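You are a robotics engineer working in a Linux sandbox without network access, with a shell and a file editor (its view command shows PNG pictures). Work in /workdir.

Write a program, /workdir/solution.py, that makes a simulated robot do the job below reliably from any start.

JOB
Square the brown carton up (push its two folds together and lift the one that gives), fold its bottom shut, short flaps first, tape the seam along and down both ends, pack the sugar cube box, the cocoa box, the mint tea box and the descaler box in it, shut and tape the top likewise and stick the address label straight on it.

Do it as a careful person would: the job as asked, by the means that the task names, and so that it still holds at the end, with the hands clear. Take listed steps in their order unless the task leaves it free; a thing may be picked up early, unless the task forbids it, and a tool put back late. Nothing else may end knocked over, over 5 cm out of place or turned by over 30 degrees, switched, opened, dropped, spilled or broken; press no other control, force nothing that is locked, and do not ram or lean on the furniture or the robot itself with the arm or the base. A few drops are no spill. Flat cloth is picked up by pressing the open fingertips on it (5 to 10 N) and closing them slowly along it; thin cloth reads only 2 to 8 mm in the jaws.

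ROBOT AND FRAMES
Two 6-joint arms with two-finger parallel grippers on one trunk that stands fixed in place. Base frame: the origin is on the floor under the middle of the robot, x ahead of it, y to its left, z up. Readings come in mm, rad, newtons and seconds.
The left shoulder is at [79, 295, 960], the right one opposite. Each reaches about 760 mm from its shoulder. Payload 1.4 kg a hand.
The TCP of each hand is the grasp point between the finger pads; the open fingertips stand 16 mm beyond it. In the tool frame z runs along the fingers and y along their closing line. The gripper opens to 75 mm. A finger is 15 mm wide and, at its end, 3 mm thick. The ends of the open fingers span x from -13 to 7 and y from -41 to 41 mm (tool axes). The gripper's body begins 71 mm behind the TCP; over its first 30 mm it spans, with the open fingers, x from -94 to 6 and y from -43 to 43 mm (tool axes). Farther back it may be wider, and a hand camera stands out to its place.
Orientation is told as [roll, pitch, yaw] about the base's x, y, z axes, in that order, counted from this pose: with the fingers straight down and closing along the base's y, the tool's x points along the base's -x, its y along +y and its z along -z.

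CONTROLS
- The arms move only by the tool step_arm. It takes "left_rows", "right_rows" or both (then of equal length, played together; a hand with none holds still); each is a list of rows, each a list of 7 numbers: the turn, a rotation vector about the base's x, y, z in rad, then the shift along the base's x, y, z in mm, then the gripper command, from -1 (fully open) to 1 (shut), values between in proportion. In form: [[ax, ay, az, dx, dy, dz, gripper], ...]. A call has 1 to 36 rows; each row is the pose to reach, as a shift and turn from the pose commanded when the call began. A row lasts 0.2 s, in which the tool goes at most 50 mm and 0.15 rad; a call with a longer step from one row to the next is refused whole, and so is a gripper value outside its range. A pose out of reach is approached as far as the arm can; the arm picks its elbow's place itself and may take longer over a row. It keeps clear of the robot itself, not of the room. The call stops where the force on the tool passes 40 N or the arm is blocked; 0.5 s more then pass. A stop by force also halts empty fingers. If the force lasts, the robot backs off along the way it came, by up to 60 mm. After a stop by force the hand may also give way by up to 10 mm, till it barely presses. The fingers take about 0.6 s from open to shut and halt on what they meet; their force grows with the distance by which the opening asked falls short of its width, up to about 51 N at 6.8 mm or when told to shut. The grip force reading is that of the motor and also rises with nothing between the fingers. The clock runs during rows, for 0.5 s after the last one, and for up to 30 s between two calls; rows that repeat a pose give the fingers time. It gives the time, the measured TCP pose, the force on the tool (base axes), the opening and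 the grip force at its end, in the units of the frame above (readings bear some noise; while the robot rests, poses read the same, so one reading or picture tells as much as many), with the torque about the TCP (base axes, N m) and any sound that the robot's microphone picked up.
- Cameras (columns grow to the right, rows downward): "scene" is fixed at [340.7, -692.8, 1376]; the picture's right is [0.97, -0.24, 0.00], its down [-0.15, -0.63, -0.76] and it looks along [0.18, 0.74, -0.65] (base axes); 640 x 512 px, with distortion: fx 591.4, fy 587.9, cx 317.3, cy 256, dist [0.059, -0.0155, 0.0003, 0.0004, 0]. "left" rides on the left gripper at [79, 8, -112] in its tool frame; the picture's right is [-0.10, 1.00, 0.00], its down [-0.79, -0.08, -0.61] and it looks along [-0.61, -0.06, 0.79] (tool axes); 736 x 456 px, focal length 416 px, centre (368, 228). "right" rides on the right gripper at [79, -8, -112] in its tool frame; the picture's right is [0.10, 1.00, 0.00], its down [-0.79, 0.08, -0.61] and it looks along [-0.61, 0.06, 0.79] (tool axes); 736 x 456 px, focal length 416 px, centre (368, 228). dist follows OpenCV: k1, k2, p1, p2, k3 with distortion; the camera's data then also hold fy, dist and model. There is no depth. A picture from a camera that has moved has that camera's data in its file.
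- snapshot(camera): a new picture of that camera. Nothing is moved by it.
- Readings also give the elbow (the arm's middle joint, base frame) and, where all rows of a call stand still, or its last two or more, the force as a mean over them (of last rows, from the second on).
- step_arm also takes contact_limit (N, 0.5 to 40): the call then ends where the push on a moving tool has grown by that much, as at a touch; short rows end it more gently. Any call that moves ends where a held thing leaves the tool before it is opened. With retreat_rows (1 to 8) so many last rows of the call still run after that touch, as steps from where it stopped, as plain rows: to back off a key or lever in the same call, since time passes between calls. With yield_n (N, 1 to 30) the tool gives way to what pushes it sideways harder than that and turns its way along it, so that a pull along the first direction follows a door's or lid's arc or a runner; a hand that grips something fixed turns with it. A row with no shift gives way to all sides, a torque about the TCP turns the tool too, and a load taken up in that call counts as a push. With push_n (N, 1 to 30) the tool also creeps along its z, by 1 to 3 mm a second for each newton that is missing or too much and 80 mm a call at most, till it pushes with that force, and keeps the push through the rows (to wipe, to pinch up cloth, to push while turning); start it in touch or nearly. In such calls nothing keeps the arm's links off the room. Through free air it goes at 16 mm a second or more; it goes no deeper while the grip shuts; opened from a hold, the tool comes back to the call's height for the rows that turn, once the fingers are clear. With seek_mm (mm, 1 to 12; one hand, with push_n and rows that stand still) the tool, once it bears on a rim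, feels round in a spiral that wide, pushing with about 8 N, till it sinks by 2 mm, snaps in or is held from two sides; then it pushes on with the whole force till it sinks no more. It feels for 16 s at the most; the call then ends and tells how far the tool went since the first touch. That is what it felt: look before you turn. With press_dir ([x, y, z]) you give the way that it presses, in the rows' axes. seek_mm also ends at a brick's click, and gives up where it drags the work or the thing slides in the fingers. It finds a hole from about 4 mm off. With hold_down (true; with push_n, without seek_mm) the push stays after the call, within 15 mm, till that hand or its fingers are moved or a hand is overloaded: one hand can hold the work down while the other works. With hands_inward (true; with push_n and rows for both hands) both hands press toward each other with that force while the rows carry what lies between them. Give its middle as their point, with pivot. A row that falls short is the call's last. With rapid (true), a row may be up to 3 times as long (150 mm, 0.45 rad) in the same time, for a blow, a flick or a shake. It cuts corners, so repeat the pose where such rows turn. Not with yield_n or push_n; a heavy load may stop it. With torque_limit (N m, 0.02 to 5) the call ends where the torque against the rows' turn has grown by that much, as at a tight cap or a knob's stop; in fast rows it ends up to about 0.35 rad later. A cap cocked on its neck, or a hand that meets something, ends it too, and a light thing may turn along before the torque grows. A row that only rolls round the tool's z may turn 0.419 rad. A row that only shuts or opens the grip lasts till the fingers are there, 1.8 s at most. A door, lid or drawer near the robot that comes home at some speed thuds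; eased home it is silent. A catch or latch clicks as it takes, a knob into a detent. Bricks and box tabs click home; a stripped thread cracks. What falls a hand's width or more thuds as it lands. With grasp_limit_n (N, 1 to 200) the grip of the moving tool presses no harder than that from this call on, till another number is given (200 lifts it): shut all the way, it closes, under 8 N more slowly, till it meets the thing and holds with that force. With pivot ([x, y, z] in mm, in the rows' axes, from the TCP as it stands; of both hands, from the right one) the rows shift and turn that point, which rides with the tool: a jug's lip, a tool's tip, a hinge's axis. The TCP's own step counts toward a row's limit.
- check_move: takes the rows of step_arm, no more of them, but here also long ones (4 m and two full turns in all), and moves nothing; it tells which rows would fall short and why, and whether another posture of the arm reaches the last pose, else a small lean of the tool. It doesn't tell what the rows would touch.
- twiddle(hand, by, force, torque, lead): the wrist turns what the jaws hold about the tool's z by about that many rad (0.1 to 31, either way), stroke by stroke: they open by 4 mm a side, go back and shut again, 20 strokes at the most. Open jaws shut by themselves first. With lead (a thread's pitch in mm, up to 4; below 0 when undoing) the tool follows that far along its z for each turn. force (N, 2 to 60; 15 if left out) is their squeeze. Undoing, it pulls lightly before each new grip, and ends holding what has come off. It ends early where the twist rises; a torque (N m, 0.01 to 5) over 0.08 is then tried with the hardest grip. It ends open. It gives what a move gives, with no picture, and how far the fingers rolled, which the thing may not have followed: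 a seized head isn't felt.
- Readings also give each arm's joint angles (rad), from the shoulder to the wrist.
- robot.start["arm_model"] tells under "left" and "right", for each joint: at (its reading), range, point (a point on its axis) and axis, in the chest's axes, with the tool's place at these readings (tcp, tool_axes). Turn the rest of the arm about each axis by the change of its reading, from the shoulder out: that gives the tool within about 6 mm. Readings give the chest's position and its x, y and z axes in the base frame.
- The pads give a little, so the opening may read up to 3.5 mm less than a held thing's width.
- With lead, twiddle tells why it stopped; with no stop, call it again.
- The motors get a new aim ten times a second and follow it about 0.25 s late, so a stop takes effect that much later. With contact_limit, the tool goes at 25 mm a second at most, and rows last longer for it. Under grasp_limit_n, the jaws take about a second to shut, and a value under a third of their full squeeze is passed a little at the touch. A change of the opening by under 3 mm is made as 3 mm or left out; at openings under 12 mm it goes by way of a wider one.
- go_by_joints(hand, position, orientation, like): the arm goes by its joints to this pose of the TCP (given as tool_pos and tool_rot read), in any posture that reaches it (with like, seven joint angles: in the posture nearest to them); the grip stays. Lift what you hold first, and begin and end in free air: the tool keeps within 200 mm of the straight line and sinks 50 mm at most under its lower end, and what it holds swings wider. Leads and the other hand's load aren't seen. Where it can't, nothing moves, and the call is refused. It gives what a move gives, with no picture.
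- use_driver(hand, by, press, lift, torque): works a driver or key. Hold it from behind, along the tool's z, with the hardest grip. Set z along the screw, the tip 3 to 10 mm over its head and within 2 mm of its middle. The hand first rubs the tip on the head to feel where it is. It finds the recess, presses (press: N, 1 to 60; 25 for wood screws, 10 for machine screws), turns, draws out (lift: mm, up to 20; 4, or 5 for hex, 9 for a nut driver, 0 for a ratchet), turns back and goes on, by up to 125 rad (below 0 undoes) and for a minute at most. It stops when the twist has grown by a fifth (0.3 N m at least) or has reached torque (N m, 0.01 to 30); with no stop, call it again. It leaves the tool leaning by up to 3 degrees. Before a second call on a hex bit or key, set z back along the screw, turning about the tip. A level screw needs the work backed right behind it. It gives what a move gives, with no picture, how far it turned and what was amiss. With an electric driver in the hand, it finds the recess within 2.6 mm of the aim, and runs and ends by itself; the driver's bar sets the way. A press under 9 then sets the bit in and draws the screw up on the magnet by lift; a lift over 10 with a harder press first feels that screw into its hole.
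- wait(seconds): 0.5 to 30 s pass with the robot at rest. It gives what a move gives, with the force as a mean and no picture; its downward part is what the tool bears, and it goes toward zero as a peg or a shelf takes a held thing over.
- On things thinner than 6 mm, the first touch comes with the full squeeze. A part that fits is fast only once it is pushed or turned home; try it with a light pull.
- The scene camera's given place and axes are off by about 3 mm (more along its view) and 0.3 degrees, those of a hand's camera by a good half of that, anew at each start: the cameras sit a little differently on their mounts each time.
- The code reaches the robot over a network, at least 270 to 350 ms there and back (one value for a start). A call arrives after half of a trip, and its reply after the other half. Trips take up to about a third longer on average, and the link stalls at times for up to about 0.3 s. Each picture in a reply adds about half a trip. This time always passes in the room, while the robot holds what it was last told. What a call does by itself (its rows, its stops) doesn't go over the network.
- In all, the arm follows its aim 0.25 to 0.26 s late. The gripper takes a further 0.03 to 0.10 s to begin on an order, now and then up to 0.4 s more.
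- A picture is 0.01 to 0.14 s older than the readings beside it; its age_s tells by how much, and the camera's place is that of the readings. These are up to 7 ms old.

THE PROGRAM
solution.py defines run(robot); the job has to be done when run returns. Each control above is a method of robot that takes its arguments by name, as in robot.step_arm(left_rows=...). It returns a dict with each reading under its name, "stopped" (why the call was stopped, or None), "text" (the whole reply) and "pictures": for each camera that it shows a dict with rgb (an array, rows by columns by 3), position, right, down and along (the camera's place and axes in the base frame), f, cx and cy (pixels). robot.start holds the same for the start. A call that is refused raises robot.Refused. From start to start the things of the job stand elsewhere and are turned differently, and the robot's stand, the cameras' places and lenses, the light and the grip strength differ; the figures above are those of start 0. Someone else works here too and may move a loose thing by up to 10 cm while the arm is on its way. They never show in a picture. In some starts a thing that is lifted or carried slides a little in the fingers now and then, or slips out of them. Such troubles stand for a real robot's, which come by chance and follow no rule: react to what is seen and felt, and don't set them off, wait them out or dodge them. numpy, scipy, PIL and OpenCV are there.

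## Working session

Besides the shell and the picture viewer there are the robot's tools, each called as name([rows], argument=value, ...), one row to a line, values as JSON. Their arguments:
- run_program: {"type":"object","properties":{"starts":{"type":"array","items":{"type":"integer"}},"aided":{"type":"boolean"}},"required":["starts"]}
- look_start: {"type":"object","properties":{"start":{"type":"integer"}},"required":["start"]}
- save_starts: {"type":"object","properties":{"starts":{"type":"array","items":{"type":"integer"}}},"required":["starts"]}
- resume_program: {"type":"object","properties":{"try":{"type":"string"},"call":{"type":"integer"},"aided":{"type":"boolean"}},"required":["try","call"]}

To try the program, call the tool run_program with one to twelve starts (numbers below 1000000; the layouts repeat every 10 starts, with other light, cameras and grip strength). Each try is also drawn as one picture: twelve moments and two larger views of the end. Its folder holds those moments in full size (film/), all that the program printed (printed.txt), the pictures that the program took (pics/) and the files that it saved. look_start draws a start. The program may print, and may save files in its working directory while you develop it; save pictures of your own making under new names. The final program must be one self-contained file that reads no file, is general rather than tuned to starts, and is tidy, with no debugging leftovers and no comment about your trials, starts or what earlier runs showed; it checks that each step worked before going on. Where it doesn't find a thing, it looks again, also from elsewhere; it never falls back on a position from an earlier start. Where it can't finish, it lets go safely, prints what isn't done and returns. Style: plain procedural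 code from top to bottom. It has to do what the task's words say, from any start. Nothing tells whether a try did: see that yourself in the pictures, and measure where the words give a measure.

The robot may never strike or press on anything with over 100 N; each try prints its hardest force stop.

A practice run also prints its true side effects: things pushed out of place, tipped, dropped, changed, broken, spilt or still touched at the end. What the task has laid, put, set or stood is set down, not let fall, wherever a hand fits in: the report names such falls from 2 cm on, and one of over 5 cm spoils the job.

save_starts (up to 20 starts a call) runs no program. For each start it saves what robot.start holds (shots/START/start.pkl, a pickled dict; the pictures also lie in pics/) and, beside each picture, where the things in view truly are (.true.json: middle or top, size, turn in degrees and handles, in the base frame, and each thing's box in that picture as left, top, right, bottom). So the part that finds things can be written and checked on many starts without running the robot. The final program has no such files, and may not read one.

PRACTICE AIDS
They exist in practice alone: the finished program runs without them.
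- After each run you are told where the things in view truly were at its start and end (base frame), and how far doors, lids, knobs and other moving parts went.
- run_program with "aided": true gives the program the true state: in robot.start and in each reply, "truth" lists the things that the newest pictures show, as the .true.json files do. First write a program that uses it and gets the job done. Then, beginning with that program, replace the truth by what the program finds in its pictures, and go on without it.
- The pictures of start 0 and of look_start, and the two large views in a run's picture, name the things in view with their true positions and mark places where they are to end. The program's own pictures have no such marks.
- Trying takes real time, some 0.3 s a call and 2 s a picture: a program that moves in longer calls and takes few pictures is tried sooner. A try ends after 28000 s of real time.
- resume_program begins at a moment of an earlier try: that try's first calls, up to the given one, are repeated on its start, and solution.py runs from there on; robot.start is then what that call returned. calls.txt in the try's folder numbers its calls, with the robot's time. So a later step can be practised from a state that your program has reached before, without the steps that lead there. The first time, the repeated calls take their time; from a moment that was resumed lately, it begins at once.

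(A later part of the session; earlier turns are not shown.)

run_program(starts=[80,81,82,83,84,85,86,87,88,89], aided=true)

```text
start 80: the program ran to its end; ended at 1625 s after 609 calls; force stops 0; side effects: none; picture: runs/153_start80/film.png
truly, at the start (base frame, mm): sugar cube box middle [401.0, 209.0, 768.0], turned -18.0 degrees; brown carton inside top [461.0, -46.0, 828.0], turned -106.0 degrees; cocoa box middle [410.0, 299.0, 770.0], turned -9.0 degrees; mint tea box middle [548.0, 166.0, 770.0], turned -7.0 degrees; descaler box middle [545.0, 283.0, 765.0], turned -19.0 degrees; address label middle [659.0, 215.0, 825.0], turned -108.0 degrees; brown carton back bottom flap middle [376.0, -177.0, 761.0], turned to 0.0 degrees (shut 90.0, open 0.0); brown carton front bottom flap middle [418.0, -33.0, 752.0], turned to 0.0 degrees (shut 90.0, open 0.0); brown carton left bottom flap middle [431.0, -6.0, 758.0], turned to 0.0 degrees (shut 90.0, open 0.0); brown carton right bottom flap middle [372.0, -207.0, 754.0], turned to -0.0 degrees (shut 90.0, open 0.0); brown carton back wall middle [462.0, -202.0, 761.0], turned to 178.0 degrees (shut 90.0, open 0.0); brown carton left wall middle [512.0, -29.0, 758.0], turned to 2.0 degrees (shut 90.0, open 0.0); brown carton right wall middle [453.0, -231.0, 754.0], turned to 2.0 degrees (shut 90.0, open 0.0); brown carton back top flap middle [547.0, -227.0, 761.0], turned to 0.0 degrees (shut 90.0, open 0.0); brown carton left top flap middle [594.0, -53.0, 758.0], turned to 0.0 degrees (shut 90.0, open 0.0); brown carton front top flap middle [589.0, -83.0, 752.0], turned to 0.0 degrees (shut 90.0, open 0.0)
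truly, at the end (base frame, mm): brown carton middle [551.0, -18.0, 802.0], turned -38.0 degrees; address label middle [483.0, -106.0, 855.0], turned -128.0 degrees; teal t-shirt middle [488.0, 542.0, 799.0], its own corners (two of the hem, then the upper outer ends) [[495.0, 450.0, 758.0], [470.0, 553.0, 757.0], [612.0, 462.0, 767.0], [428.0, 475.0, 756.0]], the middle of its top edge [519.0, 651.0, 759.0], 12% lying open; kit crate middle [510.0, 551.0, 792.0], turned 0.0 degrees; red tape gun middle [505.0, -401.0, 779.0], turned -5.0 degrees
truly, parts that move: brown carton back bottom flap turns from 90 (shut) to 0 (open) degrees: 0 at the start, 0 to 90.6 on the way, 90 at the end; brown carton front bottom flap turns from 90 (shut) to 0 (open) degrees: 0 at the start, -0.7 to 90.5 on the way, 90 at the end; brown carton left bottom flap turns from 90 (shut) to 0 (open) degrees: 0 at the start, 0 to 160.8 on the way, 89.7 at the end; brown carton right bottom flap turns from 90 (shut) to 0 (open) degrees: -0 at the start, -0 to 165.7 on the way, 89.7 at the end; brown carton back wall turns from 90 (shut) to 0 (open) degrees: 178 at the start, 45 to 178 on the way, 90.7 at the end; brown carton left wall turns from 90 (shut) to 0 (open) degrees: 2 at the start, 2 to 135 on the way, 89.3 at the end; brown carton right wall turns from 90 (shut) to 0 (open) degrees: 2 at the start, 2 to 135 on the way, 89.3 at the end; brown carton back top flap turns from 90 (shut) to 0 (open) degrees: 0 at the start, -1.4 to 90.3 on the way, 90 at the end

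start 81: the program ran to its end; ended at 1700 s after 634 calls; force stops 0; side effects: none; picture: runs/153_start81/film.png
truly, at the start (base frame, mm): brown carton middle [526.0, 3.0, 752.0], turned -111.0 degrees; sugar cube box middle [404.0, 217.0, 768.0], turned -25.0 degrees; brown carton inside top [485.0, 19.0, 828.0], turned -111.0 degrees; cocoa box middle [395.0, 318.0, 770.0], turned 11.0 degrees; mint tea box middle [541.0, 225.0, 770.0], turned 28.0 degrees; descaler box middle [549.0, 333.0, 765.0], turned -4.0 degrees; address label middle [646.0, 282.0, 825.0], turned -89.0 degrees; brown carton back bottom flap middle [390.0, -106.0, 761.0], turned to 0.0 degrees (shut 90.0, open 0.0); brown carton right bottom flap middle [383.0, -135.0, 754.0], turned to -0.0 degrees (shut 90.0, open 0.0); brown carton front bottom flap middle [443.0, 34.0, 752.0], turned to 0.0 degrees (shut 90.0, open 0.0); brown carton left bottom flap middle [458.0, 61.0, 758.0], turned to 0.0 degrees (shut 90.0, open 0.0); brown carton back wall middle [473.0, -137.0, 761.0], turned to 178.0 degrees (shut 90.0, open 0.0); brown carton right wall middle [463.0, -166.0, 754.0], turned to 2.0 degrees (shut 90.0, open 0.0); brown carton left wall middle [537.0, 31.0, 758.0], turned to 2.0 degrees (shut 90.0, open 0.0); teal t-shirt middle [488.0, 592.0, 799.0], its own corners (two of the hem, then the upper outer ends) [[495.0, 500.0, 758.0], [470.0, 603.0, 757.0], [612.0, 512.0, 767.0], [428.0, 525.0, 756.0]], the middle of its top edge [519.0, 701.0, 759.0], 12% lying open; brown carton back top flap middle [556.0, -169.0, 761.0], turned to 0.0 degrees (shut 90.0, open 0.0)
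truly, at the end (base frame, mm): brown carton middle [575.0, -30.0, 802.0], turned -37.0 degrees; address label middle [510.0, -118.0, 855.0], turned -126.0 degrees; teal t-shirt middle [488.0, 592.0, 799.0], its own corners (two of the hem, then the upper outer ends) [[495.0, 500.0, 758.0], [470.0, 603.0, 757.0], [612.0, 512.0, 767.0], [428.0, 525.0, 756.0]], the middle of its top edge [519.0, 701.0, 759.0], 12% lying open; kit crate middle [510.0, 601.0, 792.0], turned 0.0 degrees; red tape gun middle [489.0, -331.0, 779.0], turned -6.0 degrees
truly, parts that move: brown carton back bottom flap turns from 90 (shut) to 0 (open) degrees: 0 at the start, 0 to 90.6 on the way, 90 at the end; brown carton right bottom flap turns from 90 (shut) to 0 (open) degrees: -0 at the start, -0 to 164.3 on the way, 89.7 at the end; brown carton front bottom flap turns from 90 (shut) to 0 (open) degrees: 0 at the start, -0.1 to 90.7 on the way, 90 at the end; brown carton left bottom flap turns from 90 (shut) to 0 (open) degrees: 0 at the start, 0 to 165 on the way, 89.7 at the end; brown carton back wall turns from 90 (shut) to 0 (open) degrees: 178 at the start, 45 to 178 on the way, 90.9 at the end; brown carton right wall turns from 90 (shut) to 0 (open) degrees: 2 at the start, 2 to 135 on the way, 89.1 at the end; brown carton left wall turns from 90 (shut) to 0 (open) degrees: 2 at the start, 2 to 135 on the way, 89.1 at the end; brown carton back top flap turns from 90 (shut) to 0 (open) degrees: 0 at the start, -0.8 to 90.3 on the way, 90.1 at the end

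start 82: the program ran to its end; ended at 1806 s after 698 calls; force stops 0; side effects: none; picture: runs/153_start82/film.png
truly, at the start (base frame, mm): brown carton middle [455.0, 44.0, 752.0], turned -90.0 degrees; sugar cube box middle [360.0, 244.0, 768.0], turned 0.0 degrees; brown carton inside top [410.0, 44.0, 828.0], turned -90.0 degrees; cocoa box middle [360.0, 344.0, 770.0], turned 0.0 degrees; mint tea box middle [485.0, 244.0, 770.0], turned 0.0 degrees; descaler box middle [485.0, 344.0, 765.0], turned 0.0 degrees; address label middle [614.0, 269.0, 825.0], turned -90.0 degrees; brown carton back bottom flap middle [366.0, -106.0, 761.0], turned to 0.0 degrees (shut 90.0, open 0.0); brown carton front bottom flap middle [366.0, 44.0, 752.0], turned to 0.0 degrees (shut 90.0, open 0.0); brown carton left bottom flap middle [370.0, 74.0, 758.0], turned to 0.0 degrees (shut 90.0, open 0.0); brown carton right bottom flap middle [370.0, -136.0, 754.0], turned to -0.0 degrees (shut 90.0, open 0.0); brown carton back wall middle [455.0, -106.0, 761.0], turned to 178.0 degrees (shut 90.0, open 0.0); brown carton left wall middle [455.0, 74.0, 758.0], turned to 2.0 degrees (shut 90.0, open 0.0); brown carton right wall middle [455.0, -136.0, 754.0], turned to 2.0 degrees (shut 90.0, open 0.0); brown carton back top flap middle [544.0, -106.0, 761.0], turned to 0.0 degrees (shut 90.0, open 0.0); brown carton front top flap middle [544.0, 44.0, 752.0], turned to 0.0 degrees (shut 90.0, open 0.0)
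truly, at the end (base frame, mm): brown carton middle [572.0, -52.0, 802.0], turned -39.0 degrees; address label middle [501.0, -141.0, 855.0], turned -130.0 degrees; teal t-shirt middle [438.0, 592.0, 799.0], its own corners (two of the hem, then the upper outer ends) [[445.0, 500.0, 758.0], [420.0, 603.0, 757.0], [562.0, 512.0, 767.0], [378.0, 525.0, 756.0]], the middle of its top edge [469.0, 701.0, 759.0], 12% lying open; kit crate middle [460.0, 601.0, 792.0], turned 0.0 degrees; red tape gun middle [478.0, -331.0, 779.0], turned 0.0 degrees
truly, parts that move: brown carton back bottom flap turns from 90 (shut) to 0 (open) degrees: 0 at the start, 0 to 90.6 on the way, 90 at the end; brown carton front bottom flap turns from 90 (shut) to 0 (open) degrees: 0 at the start, -0.8 to 90.6 on the way, 90 at the end; brown carton left bottom flap turns from 90 (shut) to 0 (open) degrees: 0 at the start, 0 to 162.9 on the way, 89.7 at the end; brown carton right bottom flap turns from 90 (shut) to 0 (open) degrees: -0 at the start, -0 to 164.2 on the way, 89.7 at the end; brown carton back wall turns from 90 (shut) to 0 (open) degrees: 178 at the start, 45 to 178 on the way, 90.9 at the end; brown carton left wall turns from 90 (shut) to 0 (open) degrees: 2 at the start, 2 to 135 on the way, 89.1 at the end; brown carton right wall turns from 90 (shut) to 0 (open) degrees: 2 at the start, 2 to 135 on the way, 89.1 at the end; brown carton back top flap turns from 90 (shut) to 0 (open) degrees: 0 at the start, -1.4 to 90.3 on the way, 90 at the end
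Could not pack the sugar cube box: the sugar cube box is not where it was.

start 83: the program ran to its end; ended at 1801 s after 665 calls; force stops 0; side effects: none; picture: runs/153_start83/film.png
truly, at the start (base frame, mm): brown carton middle [481.0, -40.0, 752.0], turned -99.0 degrees; sugar cube box middle [356.0, 161.0, 768.0], turned -14.0 degrees; brown carton inside top [437.0, -33.0, 828.0], turned -99.0 degrees; cocoa box middle [366.0, 269.0, 770.0], turned -18.0 degrees; mint tea box middle [470.0, 143.0, 770.0], turned -1.0 degrees; descaler box middle [480.0, 221.0, 765.0], turned 7.0 degrees; address label middle [599.0, 174.0, 825.0], turned -95.0 degrees; brown carton front bottom flap middle [393.0, -27.0, 752.0], turned to 0.0 degrees (shut 90.0, open 0.0); brown carton left bottom flap middle [401.0, 3.0, 758.0], turned to 0.0 degrees (shut 90.0, open 0.0); brown carton back bottom flap middle [370.0, -175.0, 761.0], turned to 0.0 degrees (shut 90.0, open 0.0); brown carton right bottom flap middle [370.0, -205.0, 754.0], turned to -0.0 degrees (shut 90.0, open 0.0); brown carton left wall middle [485.0, -10.0, 758.0], turned to 2.0 degrees (shut 90.0, open 0.0); brown carton back wall middle [458.0, -188.0, 761.0], turned to 178.0 degrees (shut 90.0, open 0.0); brown carton right wall middle [454.0, -218.0, 754.0], turned to 2.0 degrees (shut 90.0, open 0.0); teal t-shirt middle [438.0, 492.0, 799.0], its own corners (two of the hem, then the upper outer ends) [[445.0, 400.0, 758.0], [420.0, 503.0, 757.0], [561.0, 412.0, 767.0], [378.0, 425.0, 756.0]], the middle of its top edge [469.0, 601.0, 759.0], 12% lying open; brown carton left top flap middle [569.0, -23.0, 758.0], turned to 0.0 degrees (shut 90.0, open 0.0)
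truly, at the end (base frame, mm): brown carton middle [527.0, -36.0, 802.0], turned -43.0 degrees; address label middle [451.0, -119.0, 855.0], turned -133.0 degrees; teal t-shirt middle [438.0, 492.0, 799.0], its own corners (two of the hem, then the upper outer ends) [[445.0, 400.0, 758.0], [420.0, 503.0, 757.0], [561.0, 412.0, 767.0], [378.0, 425.0, 756.0]], the middle of its top edge [469.0, 601.0, 759.0], 12% lying open; kit crate middle [460.0, 501.0, 792.0], turned 0.0 degrees; red tape gun middle [475.0, -420.0, 779.0], turned 5.0 degrees
truly, parts that move: brown carton front bottom flap turns from 90 (shut) to 0 (open) degrees: 0 at the start, -1.8 to 90.5 on the way, 90 at the end; brown carton left bottom flap turns from 90 (shut) to 0 (open) degrees: 0 at the start, 0 to 163.1 on the way, 89.7 at the end; brown carton back bottom flap turns from 90 (shut) to 0 (open) degrees: 0 at the start, -1.7 to 90.6 on the way, 90 at the end; brown carton right bottom flap turns from 90 (shut) to 0 (open) degrees: -0 at the start, -0 to 165.6 on the way, 89.7 at the end; brown carton left wall turns from 90 (shut) to 0 (open) degrees: 2 at the start, 2 to 135 on the way, 89.3 at the end; brown carton back wall turns from 90 (shut) to 0 (open) degrees: 178 at the start, 45 to 178 on the way, 90.7 at the end; brown carton right wall turns from 90 (shut) to 0 (open) degrees: 2 at the start, 2 to 135 on the way, 89.3 at the end; brown carton left top flap turns from 90 (shut) to 0 (open) degrees: 0 at the start, -115.5 to 132.1 on the way, 90 at the end
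Could not pack the cocoa box: the cocoa box is not where it was.

start 84: the program ran to its end; ended at 1781 s after 655 calls; force stops 0; side effects: none; picture: runs/153_start84/film.png
truly, at the start (base frame, mm): brown carton middle [405.0, -56.0, 752.0], turned -90.0 degrees; sugar cube box middle [310.0, 144.0, 768.0], turned 0.0 degrees; brown carton inside top [360.0, -56.0, 828.0], turned -90.0 degrees; cocoa box middle [310.0, 244.0, 770.0], turned 0.0 degrees; mint tea box middle [435.0, 144.0, 770.0], turned 0.0 degrees; descaler box middle [435.0, 244.0, 765.0], turned 0.0 degrees; address label middle [564.0, 169.0, 825.0], turned -90.0 degrees; brown carton left bottom flap middle [320.0, -26.0, 758.0], turned to 0.0 degrees (shut 90.0, open 0.0); brown carton front bottom flap middle [316.0, -56.0, 752.0], turned to 0.0 degrees (shut 90.0, open 0.0); brown carton left wall middle [405.0, -26.0, 758.0], turned to 2.0 degrees (shut 90.0, open 0.0); brown carton back bottom flap middle [316.0, -206.0, 761.0], turned to 0.0 degrees (shut 90.0, open 0.0); brown carton right bottom flap middle [320.0, -236.0, 754.0], turned to -0.0 degrees (shut 90.0, open 0.0); brown carton back wall middle [405.0, -206.0, 761.0], turned to 178.0 degrees (shut 90.0, open 0.0); brown carton left top flap middle [490.0, -26.0, 758.0], turned to 0.0 degrees (shut 90.0, open 0.0); brown carton front top flap middle [494.0, -56.0, 752.0], turned to 0.0 degrees (shut 90.0, open 0.0); brown carton right wall middle [405.0, -236.0, 754.0], turned to 2.0 degrees (shut 90.0, open 0.0)
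truly, at the end (base frame, mm): brown carton middle [543.0, -58.0, 802.0], turned -43.0 degrees; address label middle [469.0, -138.0, 855.0], turned -132.0 degrees; teal t-shirt middle [388.0, 492.0, 799.0], its own corners (two of the hem, then the upper outer ends) [[395.0, 400.0, 758.0], [370.0, 503.0, 757.0], [511.0, 412.0, 767.0], [328.0, 425.0, 756.0]], the middle of its top edge [419.0, 601.0, 759.0], 12% lying open; kit crate middle [410.0, 501.0, 792.0], turned 0.0 degrees; red tape gun middle [434.0, -434.0, 779.0], turned -1.0 degrees
truly, parts that move: brown carton left bottom flap turns from 90 (shut) to 0 (open) degrees: 0 at the start, 0 to 163.5 on the way, 89.7 at the end; brown carton front bottom flap turns from 90 (shut) to 0 (open) degrees: 0 at the start, -2.9 to 90.6 on the way, 90 at the end; brown carton left wall turns from 90 (shut) to 0 (open) degrees: 2 at the start, 2 to 135 on the way, 89.2 at the end; brown carton back bottom flap turns from 90 (shut) to 0 (open) degrees: 0 at the start, -1.5 to 90.6 on the way, 90 at the end; brown carton right bottom flap turns from 90 (shut) to 0 (open) degrees: -0 at the start, -0 to 165.5 on the way, 89.7 at the end; brown carton back wall turns from 90 (shut) to 0 (open) degrees: 178 at the start, 45 to 178 on the way, 90.8 at the end; brown carton left top flap turns from 90 (shut) to 0 (open) degrees: 0 at the start, -117.2 to 132.1 on the way, 89.8 at the end; brown carton front top flap turns from 90 (shut) to 0 (open) degrees: 0 at the start, 0 to 90.3 on the way, 90.1 at the end

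start 85: the program ran to its end; ended at 2125 s after 802 calls; force stops 0; side effects: none; picture: runs/153_start85/film.png
truly, at the start (base frame, mm): brown carton middle [508.0, -119.0, 752.0], turned -74.0 degrees; sugar cube box middle [424.0, 153.0, 768.0], turned 20.0 degrees; brown carton inside top [465.0, -131.0, 828.0], turned -74.0 degrees; cocoa box middle [412.0, 259.0, 770.0], turned -13.0 degrees; mint tea box middle [537.0, 156.0, 770.0], turned -15.0 degrees; descaler box middle [534.0, 264.0, 765.0], turned -2.0 degrees; address label middle [668.0, 182.0, 825.0], turned -69.0 degrees; brown carton left bottom flap middle [418.0, -113.0, 758.0], turned to 0.0 degrees (shut 90.0, open 0.0); brown carton front bottom flap middle [423.0, -143.0, 752.0], turned to 0.0 degrees (shut 90.0, open 0.0); brown carton left wall middle [500.0, -90.0, 758.0], turned to 2.0 degrees (shut 90.0, open 0.0); brown carton back bottom flap middle [464.0, -287.0, 761.0], turned to 0.0 degrees (shut 90.0, open 0.0); brown carton right bottom flap middle [477.0, -315.0, 754.0], turned to -0.0 degrees (shut 90.0, open 0.0); brown carton left top flap middle [582.0, -66.0, 758.0], turned to 0.0 degrees (shut 90.0, open 0.0); brown carton back wall middle [550.0, -263.0, 761.0], turned to 178.0 degrees (shut 90.0, open 0.0); brown carton front top flap middle [594.0, -94.0, 752.0], turned to 0.0 degrees (shut 90.0, open 0.0); teal t-shirt middle [488.0, 492.0, 799.0], its own corners (two of the hem, then the upper outer ends) [[495.0, 400.0, 758.0], [470.0, 503.0, 757.0], [611.0, 412.0, 767.0], [428.0, 425.0, 756.0]], the middle of its top edge [519.0, 601.0, 759.0], 12% lying open
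truly, at the end (base frame, mm): brown carton middle [537.0, -38.0, 802.0], turned -31.0 degrees; address label middle [483.0, -136.0, 855.0], turned -121.0 degrees; teal t-shirt middle [488.0, 492.0, 799.0], its own corners (two of the hem, then the upper outer ends) [[495.0, 400.0, 758.0], [470.0, 503.0, 757.0], [611.0, 412.0, 767.0], [428.0, 425.0, 756.0]], the middle of its top edge [519.0, 601.0, 759.0], 12% lying open; kit crate middle [510.0, 501.0, 792.0], turned 0.0 degrees; red tape gun middle [496.0, -463.0, 779.0], turned 2.0 degrees
truly, parts that move: brown carton left bottom flap turns from 90 (shut) to 0 (open) degrees: 0 at the start, 0 to 161.3 on the way, 89.7 at the end; brown carton front bottom flap turns from 90 (shut) to 0 (open) degrees: 0 at the start, -1.7 to 90.5 on the way, 90 at the end; brown carton left wall turns from 90 (shut) to 0 (open) degrees: 2 at the start, 2 to 135 on the way, 89.2 at the end; brown carton back bottom flap turns from 90 (shut) to 0 (open) degrees: 0 at the start, -1.7 to 90.6 on the way, 90 at the end; brown carton right bottom flap turns from 90 (shut) to 0 (open) degrees: -0 at the start, -0 to 165.1 on the way, 89.7 at the end; brown carton left top flap turns from 90 (shut) to 0 (open) degrees: 0 at the start, -112.3 to 132.1 on the way, 89.8 at the end; brown carton back wall turns from 90 (shut) to 0 (open) degrees: 178 at the start, 45 to 178 on the way, 90.8 at the end; brown carton front top flap turns from 90 (shut) to 0 (open) degrees: 0 at the start, -1 to 90.3 on the way, 90.1 at the end
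Could not open the carton: a pose is out of reach of the left arm.
Could not tape the seam: the tape does not go down the far end.
Could not peel the label off: the label has stayed on its feeder.
Could not peel the label off: the label has stayed on its feeder.
Could not peel the label off: the label has stayed on its feeder.

start 86: the program ran to its end; ended at 1793 s after 658 calls; force stops 0; side effects: none; picture: runs/153_start86/film.png
truly, at the start (base frame, mm): brown carton middle [404.0, -16.0, 752.0], turned -71.0 degrees; sugar cube box middle [374.0, 192.0, 768.0], turned -26.0 degrees; brown carton inside top [362.0, -31.0, 828.0], turned -71.0 degrees; cocoa box middle [349.0, 291.0, 770.0], turned 20.0 degrees; mint tea box middle [482.0, 179.0, 770.0], turned -5.0 degrees; descaler box middle [480.0, 288.0, 765.0], turned -7.0 degrees; address label middle [618.0, 214.0, 825.0], turned -84.0 degrees; brown carton left bottom flap middle [314.0, -16.0, 758.0], turned to 0.0 degrees (shut 90.0, open 0.0); brown carton front bottom flap middle [320.0, -46.0, 752.0], turned to 0.0 degrees (shut 90.0, open 0.0); brown carton left wall middle [394.0, 12.0, 758.0], turned to 2.0 degrees (shut 90.0, open 0.0); brown carton back bottom flap middle [370.0, -187.0, 761.0], turned to 0.0 degrees (shut 90.0, open 0.0); brown carton left top flap middle [474.0, 41.0, 758.0], turned to 0.0 degrees (shut 90.0, open 0.0); brown carton right bottom flap middle [384.0, -214.0, 754.0], turned to -0.0 degrees (shut 90.0, open 0.0); brown carton back wall middle [454.0, -157.0, 761.0], turned to 178.0 degrees (shut 90.0, open 0.0); brown carton front top flap middle [488.0, 13.0, 752.0], turned to 0.0 degrees (shut 90.0, open 0.0); brown carton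 right wall middle [464.0, -186.0, 754.0], turned to 2.0 degrees (shut 90.0, open 0.0)
truly, at the end (base frame, mm): brown carton middle [563.0, -56.0, 802.0], turned -39.0 degrees; address label middle [491.0, -144.0, 856.0], turned -129.0 degrees; teal t-shirt middle [438.0, 542.0, 799.0], its own corners (two of the hem, then the upper outer ends) [[445.0, 450.0, 758.0], [420.0, 553.0, 757.0], [562.0, 462.0, 767.0], [378.0, 475.0, 756.0]], the middle of its top edge [469.0, 651.0, 759.0], 12% lying open; kit crate middle [460.0, 551.0, 792.0], turned 0.0 degrees
truly, parts that move: brown carton left bottom flap turns from 90 (shut) to 0 (open) degrees: 0 at the start, 0 to 164.2 on the way, 89.7 at the end; brown carton front bottom flap turns from 90 (shut) to 0 (open) degrees: 0 at the start, -3.1 to 90.6 on the way, 90 at the end; brown carton left wall turns from 90 (shut) to 0 (open) degrees: 2 at the start, 2 to 135 on the way, 89.2 at the end; brown carton back bottom flap turns from 90 (shut) to 0 (open) degrees: 0 at the start, -1.2 to 90.6 on the way, 90 at the end; brown carton left top flap turns from 90 (shut) to 0 (open) degrees: 0 at the start, -121.2 to 132.1 on the way, 89.8 at the end; brown carton right bottom flap turns from 90 (shut) to 0 (open) degrees: -0 at the start, -0 to 165.4 on the way, 89.7 at the end; brown carton back wall turns from 90 (shut) to 0 (open) degrees: 178 at the start, 45 to 178 on the way, 90.8 at the end; brown carton front top flap turns from 90 (shut) to 0 (open) degrees: 0 at the start, -1.3 to 90.3 on the way, 90.1 at the end

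start 87: the program ran to its end; ended at 1842 s after 687 calls; force stops 0; side effects: none; picture: runs/153_start87/film.png
truly, at the start (base frame, mm): sugar cube box middle [405.0, 127.0, 768.0], turned 2.0 degrees; brown carton inside top [484.0, -26.0, 828.0], turned -98.0 degrees; cocoa box middle [400.0, 220.0, 770.0], turned -14.0 degrees; mint tea box middle [521.0, 132.0, 770.0], turned -21.0 degrees; descaler box middle [526.0, 240.0, 765.0], turned 16.0 degrees; address label middle [688.0, 152.0, 825.0], turned -100.0 degrees; brown carton front bottom flap middle [440.0, -20.0, 752.0], turned to 0.0 degrees (shut 90.0, open 0.0); brown carton back bottom flap middle [419.0, -168.0, 761.0], turned to 0.0 degrees (shut 90.0, open 0.0); brown carton left bottom flap middle [448.0, 9.0, 758.0], turned to 0.0 degrees (shut 90.0, open 0.0); brown carton right bottom flap middle [418.0, -199.0, 754.0], turned to -0.0 degrees (shut 90.0, open 0.0); brown carton back wall middle [507.0, -181.0, 761.0], turned to 178.0 degrees (shut 90.0, open 0.0); brown carton left wall middle [532.0, -3.0, 758.0], turned to 2.0 degrees (shut 90.0, open 0.0); brown carton right wall middle [502.0, -211.0, 754.0], turned to 2.0 degrees (shut 90.0, open 0.0); teal t-shirt middle [487.0, 493.0, 799.0], its own corners (two of the hem, then the upper outer ends) [[495.0, 400.0, 758.0], [469.0, 503.0, 757.0], [611.0, 412.0, 767.0], [428.0, 425.0, 756.0]], the middle of its top edge [519.0, 601.0, 759.0], 12% lying open; kit crate middle [510.0, 501.0, 792.0], turned 0.0 degrees; brown carton left top flap middle [616.0, -15.0, 758.0], turned to 0.0 degrees (shut 90.0, open 0.0)
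truly, at the end (base frame, mm): brown carton middle [567.0, -25.0, 802.0], turned -38.0 degrees; address label middle [498.0, -114.0, 855.0], turned -129.0 degrees; teal t-shirt middle [487.0, 493.0, 799.0], its own corners (two of the hem, then the upper outer ends) [[495.0, 400.0, 758.0], [469.0, 503.0, 757.0], [611.0, 412.0, 767.0], [428.0, 425.0, 756.0]], the middle of its top edge [519.0, 601.0, 759.0], 12% lying open; kit crate middle [510.0, 501.0, 792.0], turned 0.0 degrees; red tape gun middle [524.0, -432.0, 779.0], turned 9.0 degrees
truly, parts that move: brown carton front bottom flap turns from 90 (shut) to 0 (open) degrees: 0 at the start, -0.6 to 90.6 on the way, 90 at the end; brown carton back bottom flap turns from 90 (shut) to 0 (open) degrees: 0 at the start, 0 to 90.6 on the way, 90 at the end; brown carton left bottom flap turns from 90 (shut) to 0 (open) degrees: 0 at the start, 0 to 163.1 on the way, 89.7 at the end; brown carton right bottom flap turns from 90 (shut) to 0 (open) degrees: -0 at the start, -0 to 165 on the way, 89.7 at the end; brown carton back wall turns from 90 (shut) to 0 (open) degrees: 178 at the start, 45 to 178 on the way, 90.8 at the end; brown carton left wall turns from 90 (shut) to 0 (open) degrees: 2 at the start, 2 to 135 on the way, 89.2 at the end; brown carton right wall turns from 90 (shut) to 0 (open) degrees: 2 at the start, 2 to 135 on the way, 89.2 at the end; brown carton left top flap turns from 90 (shut) to 0 (open) degrees: 0 at the start, -115.6 to 132.1 on the way, 89.8 at the end
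solution.py:1413: UserWarning: Optimal rotation is not uniquely or poorly defined for the given sets of vectors.
  A=P[idx]; B=np.array([t[keys[i]]['centre'] for i in idx]); R,_=Rotation.align_vectors(B-B.mean(0),A-A.mean(0))

start 88: the program ran to its end; ended at 1790 s after 632 calls; force stops 0; side effects: none; picture: runs/153_start88/film.png
truly, at the start (base frame, mm): brown carton middle [417.0, -5.0, 752.0], turned -76.0 degrees; sugar cube box middle [326.0, 263.0, 768.0], turned -11.0 degrees; brown carton inside top [374.0, -16.0, 828.0], turned -76.0 degrees; cocoa box middle [288.0, 351.0, 770.0], turned 13.0 degrees; mint tea box middle [460.0, 238.0, 770.0], turned 13.0 degrees; descaler box middle [415.0, 369.0, 765.0], turned -14.0 degrees; address label middle [554.0, 250.0, 825.0], turned -87.0 degrees; brown carton left bottom flap middle [327.0, 3.0, 758.0], turned to 0.0 degrees (shut 90.0, open 0.0); brown carton front bottom flap middle [331.0, -27.0, 752.0], turned to 0.0 degrees (shut 90.0, open 0.0); brown carton left wall middle [410.0, 24.0, 758.0], turned to 2.0 degrees (shut 90.0, open 0.0); brown carton back bottom flap middle [368.0, -172.0, 761.0], turned to 0.0 degrees (shut 90.0, open 0.0); brown carton back wall middle [454.0, -150.0, 761.0], turned to 178.0 degrees (shut 90.0, open 0.0); brown carton left top flap middle [492.0, 45.0, 758.0], turned to 0.0 degrees (shut 90.0, open 0.0); teal t-shirt middle [388.0, 592.0, 799.0], its own corners (two of the hem, then the upper outer ends) [[395.0, 500.0, 758.0], [370.0, 603.0, 757.0], [512.0, 512.0, 767.0], [328.0, 525.0, 756.0]], the middle of its top edge [419.0, 701.0, 759.0], 12% lying open; brown carton front top flap middle [503.0, 17.0, 752.0], turned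 to 0.0 degrees (shut 90.0, open 0.0); label feeder middle [580.0, 251.0, 787.0], turned -87.0 degrees
truly, at the end (base frame, mm): brown carton middle [552.0, -50.0, 802.0], turned -39.0 degrees; address label middle [482.0, -135.0, 856.0], turned -128.0 degrees; teal t-shirt middle [388.0, 592.0, 799.0], its own corners (two of the hem, then the upper outer ends) [[395.0, 500.0, 758.0], [370.0, 603.0, 757.0], [512.0, 512.0, 767.0], [328.0, 525.0, 756.0]], the middle of its top edge [419.0, 701.0, 759.0], 12% lying open; kit crate middle [410.0, 601.0, 792.0], turned 0.0 degrees
truly, parts that move: brown carton left bottom flap turns from 90 (shut) to 0 (open) degrees: 0 at the start, 0 to 164.8 on the way, 89.7 at the end; brown carton front bottom flap turns from 90 (shut) to 0 (open) degrees: 0 at the start, -0.9 to 90.6 on the way, 90 at the end; brown carton left wall turns from 90 (shut) to 0 (open) degrees: 2 at the start, 2 to 135 on the way, 89.2 at the end; brown carton back bottom flap turns from 90 (shut) to 0 (open) degrees: 0 at the start, 0 to 90.5 on the way, 90 at the end; brown carton back wall turns from 90 (shut) to 0 (open) degrees: 178 at the start, 45 to 178 on the way, 90.8 at the end; brown carton left top flap turns from 90 (shut) to 0 (open) degrees: 0 at the start, -120.9 to 132.1 on the way, 90 at the end; brown carton front top flap turns from 90 (shut) to 0 (open) degrees: 0 at the start, -0.4 to 90.3 on the way, 90.1 at the end; brown carton back top flap turns from 90 (shut) to 0 (open) degrees: 0 at the start, -1.8 to 90.3 on the way, 90 at the end

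start 89: the program ran to its end; ended at 1659 s after 623 calls; force stops 0; side effects: none; picture: runs/153_start89/film.png
truly, at the start (base frame, mm): brown carton middle [457.0, -44.0, 752.0], turned -97.0 degrees; sugar cube box middle [348.0, 178.0, 768.0], turned -21.0 degrees; brown carton inside top [412.0, -38.0, 828.0], turned -97.0 degrees; cocoa box middle [351.0, 279.0, 770.0], turned 5.0 degrees; mint tea box middle [507.0, 197.0, 770.0], turned -14.0 degrees; descaler box middle [509.0, 302.0, 765.0], turned 36.0 degrees; address label middle [631.0, 237.0, 825.0], turned -85.0 degrees; brown carton front bottom flap middle [368.0, -32.0, 752.0], turned to 0.0 degrees (shut 90.0, open 0.0); brown carton left bottom flap middle [376.0, -3.0, 758.0], turned to 0.0 degrees (shut 90.0, open 0.0); brown carton back bottom flap middle [349.0, -181.0, 761.0], turned to 0.0 degrees (shut 90.0, open 0.0); brown carton right bottom flap middle [349.0, -211.0, 754.0], turned to -0.0 degrees (shut 90.0, open 0.0); brown carton left wall middle [460.0, -14.0, 758.0], turned to 2.0 degrees (shut 90.0, open 0.0); brown carton back wall middle [437.0, -192.0, 761.0], turned to 178.0 degrees (shut 90.0, open 0.0); brown carton right wall middle [433.0, -222.0, 754.0], turned to 2.0 degrees (shut 90.0, open 0.0); brown carton left top flap middle [545.0, -25.0, 758.0], turned to 0.0 degrees (shut 90.0, open 0.0); teal t-shirt middle [437.0, 543.0, 799.0], its own corners (two of the hem, then the upper outer ends) [[445.0, 450.0, 758.0], [419.0, 553.0, 757.0], [561.0, 462.0, 767.0], [378.0, 475.0, 756.0]], the middle of its top edge [469.0, 651.0, 759.0], 12% lying open
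truly, at the end (base frame, mm): brown carton middle [552.0, -43.0, 802.0], turned -32.0 degrees; address label middle [495.0, -140.0, 855.0], turned -121.0 degrees; teal t-shirt middle [437.0, 543.0, 799.0], its own corners (two of the hem, then the upper outer ends) [[445.0, 450.0, 758.0], [419.0, 553.0, 757.0], [561.0, 462.0, 767.0], [378.0, 475.0, 756.0]], the middle of its top edge [469.0, 651.0, 759.0], 12% lying open; kit crate middle [460.0, 551.0, 792.0], turned 0.0 degrees; red tape gun middle [455.0, -404.0, 779.0], turned -3.0 degrees
truly, parts that move: brown carton front bottom flap turns from 90 (shut) to 0 (open) degrees: 0 at the start, -1.5 to 90.5 on the way, 90 at the end; brown carton left bottom flap turns from 90 (shut) to 0 (open) degrees: 0 at the start, 0 to 162.5 on the way, 89.7 at the end; brown carton back bottom flap turns from 90 (shut) to 0 (open) degrees: 0 at the start, -1.5 to 90.6 on the way, 90 at the end; brown carton right bottom flap turns from 90 (shut) to 0 (open) degrees: -0 at the start, -0 to 165.1 on the way, 89.7 at the end; brown carton left wall turns from 90 (shut) to 0 (open) degrees: 2 at the start, 2 to 135 on the way, 89.2 at the end; brown carton back wall turns from 90 (shut) to 0 (open) degrees: 178 at the start, 45 to 178 on the way, 90.8 at the end; brown carton right wall turns from 90 (shut) to 0 (open) degrees: 2 at the start, 2 to 135 on the way, 89.2 at the end; brown carton left top flap turns from 90 (shut) to 0 (open) degrees: 0 at the start, -112.2 to 132.1 on the way, 89.7 at the end
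```

```bash
cd /workdir; for s in 0 1 2 3 4 5 6 7 8 9; do d=runs/153_start8$s; echo "$d $(grep -h '== END' $d/dbg.txt) | $(grep -h 'sounds\|label on\|label left\|  tail' $d/dbg.txt | tr -s ' ' | tr '\n' ';' | sed 's/rip/r/g' | cut -c1-420)"; grep -h "leant\|thud" $d/dbg.txt | cut -c1-160 | head -3; done; grep -v fold_lean runs/153_start85/dbg.txt | grep -B9 -m1 TROUBLE | tr -s ' ' | cut -c1-220; grep -v fold_lean runs/153_start85/dbg.txt | awk '/^== 23/{p=1} p' | grep -v "best of rated 1.00\|lack 0\|  carton \[" | tr -s ' ' | cut -c1-200 | head -70
```

```text
runs/153_start80 == END 15:22:22 |  sounds [' r, r r', ' r r r r, r r, r r, r', ' r r ']; sounds [' r, r', ' r r r r r, r r, r', ' r r ']; label left 0.0;== 24 stick the label on 127s 15:21:31; label on 0.9509386733416771;
runs/153_start81 == END 15:22:58 |  sounds [' r, r r', ' r r r r, r r, r r, r r', ' r, r r ']; sounds [' r, r', ' r r r r, r r, r r, r', ' r, r r ']; label left 0.0;== 24 stick the label on 128s 15:22:12; label on 0.9328932893289329;
runs/153_start82 == END 15:24:19 |  sounds [' r, r', ' r r r r, r r, r r, r r', ' r, r r ']; sounds [' r, r r', ' r r r r, r r r, r r', ' r r ']; label left 0.0;== 24 stick the label on 143s 15:23:24; label on 0.9483589625889374;
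runs/153_start83 == END 15:24:41 |  sounds [' r, r', ' r r r r r, r r, r r', ' r, r r ']; sounds [' r, r', ' r r r r r, r r, r r', ' r r ']; label left 0.0;== 24 stick the label on 167s 15:23:58; label on 0.9519494783086216;
runs/153_start84 == END 15:24:36 |  sounds [' r r r', ' r r r r r r, r r, r r', ' r r ']; sounds [' r, r r', ' r r r r r, r r, r', ' r r ']; label left 0.0;== 24 stick the label on 170s 15:23:50; label on 0.9186420836991513;
runs/153_start85 == END 15:27:44 |  sounds [' r, r r', ' r r r r, r r, r r, r r', ' r ']; tail [1. 1. 1. 1. 1. 0.3 0. 0. 0. 0. 0. 0. 0. 0. 0. 0. 0. 0. 0. ]; sounds [' r, r', ' r r r r, r r, r r, r r', ' r, r r ']; sounds [' r, r r', ' r r r r, r r, r r, r', ' r, r r ']; label left 0.9258589511754068; label left 0.9282700421940928; label left 0.9216038300418911; label left 0.0;== 24 stick the label on 165s 15:26:57; label on 0.9239401496259352;
runs/153_start86 == END 15:24:18 |  sounds [' r, r', ' r r r r, r r, r r, r r', ' r, r r ']; sounds [' r, r', ' r r r r, r, r r r, r r', ' r r ']; label left 0.0;== 24 stick the label on 147s 15:23:31; label on 0.9493999351281219;
runs/153_start87 == END 15:25:05 |  sounds [' r, r r', ' r r r r r, r r r', ' r r ']; sounds [' r r', ' r r r r r r, r r, r', ' r r ']; label left 0.0;== 24 stick the label on 152s 15:24:18; label on 0.9630911188004614;
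runs/153_start88 == END 15:24:22 |  sounds [' r, r r', ' r r r r, r r, r r, r r', ' r, r r ']; sounds [' r, r r', ' r r r r, r r, r r, r r', ' r r ']; label left 0.0;== 24 stick the label on 154s 15:23:33; label on 0.9316348195329087;
runs/153_start89 == END 15:22:46 |  sounds [' r r r', ' r r r r, r r, r r r r', ' r, r r ']; sounds [' r r r', ' r r r r, r r, r r, r r', ' r, r r, ']; label left 0.0;== 24 stick the label on 135s 15:22:02; label on 0.9419019798766635;
#64 t=137 R [ 554. -286.2 830.1] e=[ 1.9 -0.7 3.1] F=[-5.3 0. 1. ] w=30.7; 
 carton ['scene'] [-0. -0.] [-0. -0.1] seen 0.43 agree 0.96 doubt 0.3 cover 34255
 SEE carton [ 527. -193. 756.] 106 sk 2 [0 0 0 0 0 0 0 0] err [-2. -2.7 -0.3] 0.0 true sk 2 [0 0 0 0 0 0 0 0] tilt 0
#66 t=140 L [ 499.8 -102.9 792. ] e=[ 0.5 -1.7 5.2] F=[ 0.6 -0.4 1.6] w=30.2; R [ 552.8 -285.3 789.6] e=[0.7 0.2 2.7] F=[ 0.7 -1.4 2.4] w=30.7; 
#67 t=141 L [496.7 -99.9 779.6] e=[-2.8 1.5 -7.5] F=[-5.3 4.7 2. ] w=30.2; R [ 551.7 -285.3 785.4] e=[-0.5 0.2 -1.6] F=[ 0. -0.4 2.1] w=30.7; 
#68 t=142 L [ 502.5 -102.2 788.2] e=[ 3.2 -1. 1.3] F=[ 7.9 -7.1 0.1] w=30.2; R [ 550.6 -285.3 784.7] e=[-1.7 0.3 -2.3] F=[-2.1 0.3 1. ] w=30.7; 
#69 t=144 L [ 496.8 -100.4 781.2] e=[-2.6 0.9 -5.9] F=[ 3.9 -4. -1.5] w=30.2; R [ 550.3 -284.3 785.1] e=[-2. 1.3 -2. ] F=[ 2.6 -0.3 -1.3] w=30.7; 
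#70 t=147 L [493.6 -98.8 766.9] e=[ 14. -16.1 25.6] F=[-4.4 2.6 5.1] w=30.2; R [ 552.1 -286. 777.8] e=[24.4 2.2 26. ] F=[-4. 0.3 8.5] w=30.6; 
#71 t=150 L [531.9 -79.5 768.6] e=[ 7.7 -19.1 22.5] F=[ 0.1 -1.4 4.9] w=30.2; R [ 495.2 -281.3 776.5] e=[53.6 -1.8 29.9] F=[ 4.6 -1.3 6. ] w=30.8; 
TROUBLE a pose is out of reach of the left arm [('open_folds', 867), ('station', 940), ('slide', 930), ('skid', 841), ('move', 202), ('play', 173), ('command', 163)]
== 23 peel the label off 158s 15:25:39
#701 t=1898 L [611.1 183.3 925.2] e=[ 6.8 -6.8 7.6] F=[1.5 0.8 0.2] w=74.6; 
 locate label ['left'] [ 1.2 -1.9 -0. ] seen 0.88 agree 1.00 fill 0.94 doubt 0.3
 SEE label [666. 176. 825.] 20 err [-4.4 -4.7 0. ] -0.6
#703 t=1904 L [571.7 139. 832.1] e=[ 3.8 -3.9 1.7] F=[-0.2 0.4 1.2] w=25.6; 
#704 t=1906 L [566.3 142.8 826. ] e=[-1.7 -0. -4.5] F=[ 2.1 -1.8 -0.9] w=25.6; 
#705 t=1907 L [566. 143. 826.5] e=[-2. 0.1 -4. ] F=[ 1.4 -2. -2.6] w=25.6; 
#706 t=1908 L [568.2 143.3 831.3] e=[0.2 0.5 0.9] F=[ 0.7 -1.1 -3. ] w=25.6; 
#707 t=1911 L [609.6 160.3 839.8] e=[-0.5 1.8 9.4] F=[-4.4 1.1 3.8] w=25.6; 
#708 t=1912 L [612.7 158.8 839.5] e=[2.7 0.3 9.4] F=[-5.4 2. 3.6] w=25.5; 
#709 t=1913 L [613.4 157.6 838. ] e=[ 3.4 -0.8 7.9] F=[-5.8 1.7 6. ] w=25.4; 
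#710 t=1914 L [613.8 156.9 838.6] e=[ 3.8 -1.7 8.6] F=[ 1.4 -1.3 4.1] w=25.3; 
#711 t=1917 L [610.4 157.8 826.3] e=[ 0.2 -0.9 -4.2] F=[ 0.2 -0.8 3.2] w=0.0; 
#712 t=1924 L [503.9 122.1 870.7] e=[ -3.5 1.9 -20.6] F=[ 1.7 -1.3 -2. ] w=0.0; 
 label left 0.9258589511754068
TROUBLE the label has stayed on its feeder [('peel_label', 1296)]
#715 t=1927 L [502.8 122.4 861.2] e=[-1. 0.2 -9.1] F=[-0.7 0.9 4.1] w=0.0; 
#716 t=1929 L [461.2 109.9 868. ] e=[ -3.1 2.5 -18. ] F=[ 3.3 -1.8 -2.4] w=0.0; 
#717 t=1934 L [239.5 521.4 991. ] e=[-0.1 -5.9 -7.9] F=[ 0.3 -1. -1.6] w=0.0; 
 SEE carton [ 498. -111. 804.] 149 sk 89 [90 90 90 90 90 90 90 90]
 locate label ['scene'] [-1.2 1.9 0. ] seen 1.00 agree 1.00 fill 0.94 doubt 0.7
 SEE label [664. 178. 825.] 21 err [-4.8 -2.5 0. ] 0.3
#720 t=1940 L [595. 185.8 908.1] e=[-10.2 -4.6 -10.1] F=[-6.3 1.4 -2.2] w=75.0; 
 locate label ['left'] [-0.2 -1.3 -0. ] seen 0.87 agree 1.00 fill 0.95 doubt 0.3
 SEE label [664. 177. 825.] 21 err [-5.5 -3.7 0. ] -0.3
#722 t=1947 L [563. 144.3 815.4] e=[ -3.9 1.1 -15.7] F=[0.7 0. 1.6] w=26.0; 
#723 t=1948 L [563.9 144.5 820.6] e=[ -3. 1.5 -10.1] F=[-0.3 1.6 -0.4] w=26.0; 
#724 t=1949 L [565.9 143.6 825.1] e=[-1. 0.7 -5.5] F=[-2.3 2.4 -1.8] w=26.0; 
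#725 t=1951 L [568. 142.1 833.6] e=[ 1.2 -0.9 3.2] F=[ 2. -0.7 -2.8] w=26.0; 
#726 t=1953 L [610.3 156.7 842.6] e=[ 1.5 -2.3 12.4] F=[-3.6 2.2 1.2] w=26.0; 
#727 t=1954 L [613.1 157.1 839.2] e=[ 4.4 -1.8 9. ] F=[-4.5 1.1 2.9] w=25.9; 
#728 t=1955 L [613.4 157. 839.2] e=[ 4.6 -1.9 9.1] F=[ 0. -1.6 4.2] w=25.9; 
#729 t=1956 L [612.9 156.9 838.5] e=[ 4.2 -2.1 8.5] F=[ 4. -3. 3.9] w=25.6; 
#730 t=1959 L [608.3 159.4 826.4] e=[-0.6 0.5 -4.1] F=[ 0.4 -1.2 3.3] w=0.0; 
#731 t=1966 L [501.3 124.6 872.7] e=[ -4.9 4.7 -18.3] F=[ 3.5 -1.7 -2.5] w=0.0; 
 label left 0.9282700421940928
TROUBLE the label has stayed on its feeder [('peel_label', 1296)]
#734 t=1968 L [497.7 128.1 859.3] e=[ -3.5 3.3 -13.2] F=[0.1 0.6 2.5] w=0.0; 
#735 t=1970 L [456.9 114.6 870.3] e=[ -4.9 5. -17.8] F=[ 2.8 -0.8 -2. ] w=0.0; 
#736 t=1976 L [238.3 522.6 988.3] e=[ -1.3 -4.5 -10.5] F=[ 0.5 0.6 -1.7] w=0.0; 
 SEE carton [ 498. -111. 804.] 149 sk 89 [90 90 90 90 90 90 90 90]
 locate label ['scene'] [0.2 1.3 0. ] seen 1.00 agree 1.00 fill 0.94 doubt 0.7
 SEE label [664. 178. 825.] 21 err [-4.8 -2.5 0. ] 0.3
#739 t=1982 L [602.1 183.1 904.9] e=[ -3. -7.1 -13.2] F=[-7.6 1.8 -1.8] w=75.0; 
 locate label ['left'] [ 0.6 -1.3 -0. ] seen 0.88 agree 1.00 fill 0.93 doubt 0.3
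 SEE label [665. 177. 825.] 21 err [-4.7 -3.9 0. ] -0.5
#741 t=1988 L [562.3 147.2 813.5] e=[ -5.4 3.9 -17.5] F=[ 0.7 -0.1 1.9] w=26.0; 
#742 t=1990 L [563.2 148. 817.4] e=[ -4.4 4.8 -13.4] F=[-0.8 1.5 -1.5] w=26.0; 
#743 t=1991 L [566.3 144.5 828.4] e=[-1.3 1.3 -2.2] F=[-2.6 2.4 0.7] w=26.0; 
#744 t=1992 L [567.4 143.1 830.7] e=[-0.1 -0.2 0.2] F=[ 0.8 0.9 -1.9] w=26.0; 
#745 t=1994 L [610.2 155.5 842.9] e=[ 0.7 -3.7 12.7] F=[-3.5 1.6 1.1] w=26.0; 
#746 t=1996 L [611.5 156.4 839.5] e=[ 2. -2.7 9.3] F=[-5.7 1.3 3.7] w=25.9; 
#747 t=1997 L [611.9 156.3 839.4] e=[ 2.4 -2.9 9.2] F=[-2.7 -0.4 5. ] w=25.7; 
#748 t=1998 L [612. 156.2 838.2] e=[ 2.5 -2.9 8.1] F=[-6.1 1. 7. ] w=25.6; 
#749 t=2000 L [610. 161.1 826.5] e=[ 0.4 2.1 -4. ] F=[-1.1 -0.7 4.3] w=0.0; 
#750 t=2008 L [504.1 125.8 868.7] e=[ -2.8 5.5 -22.6] F=[ 3.4 -1.6 -1.3] w=0.0; 
 label left 0.9216038300418911
TROUBLE the label has stayed on its feeder [('peel_label', 1296)]
#753 t=2010 L [501.2 131.2 851.2] e=[ -2.9 5.5 -17.3] F=[-1.6 1. 2.8] w=0.0; 
#754 t=2012 L [462.5 116.6 865.5] e=[ -2. 5.7 -18.5] F=[ 3. -1.8 -3.3] w=0.0; 
#755 t=2018 L [238.7 521.9 991.1] e=[-1.1 -5.3 -7.8] F=[ 0.7 -0.1 -2.7] w=0.0; 
 SEE carton [ 498. -111. 804.] 149 sk 89 [90 90 90 90 90 90 90 90]
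 locate label ['scene'] [-0.6 1.3 0. ] seen 1.00 agree 1.00 fill 0.93 doubt 0.7
 SEE label [664. 178. 825.] 21 err [-4.8 -2.5 0. ] 0.3
#758 t=2024 L [600.4 189.4 901.2] e=[ -4.8 -0.6 -17. ] F=[-1.6 0.1 1.1] w=74.6; 
 locate label ['left'] [ 0.2 -1. -0. ] seen 0.90 agree 1.00 fill 0.96 doubt 0.3
 SEE label [665. 177. 825.] 21 err [-4.9 -3.5 0. ] -0.4
#760 t=2030 L [564.1 149.6 810.9] e=[ -3.4 6.3 -20.2] F=[-0.3 0.9 2.9] w=26.4; 
#761 t=2032 L [564.6 145.4 815.9] e=[ -2.7 2. -14.8] F=[ 3.2 -1.1 -1.8] w=26.4; 
#762 t=2033 L [565.8 144.5 830.4] e=[-1.3 1. -0.1] F=[ 4.4 -0.8 -2.9] w=26.4; 
```

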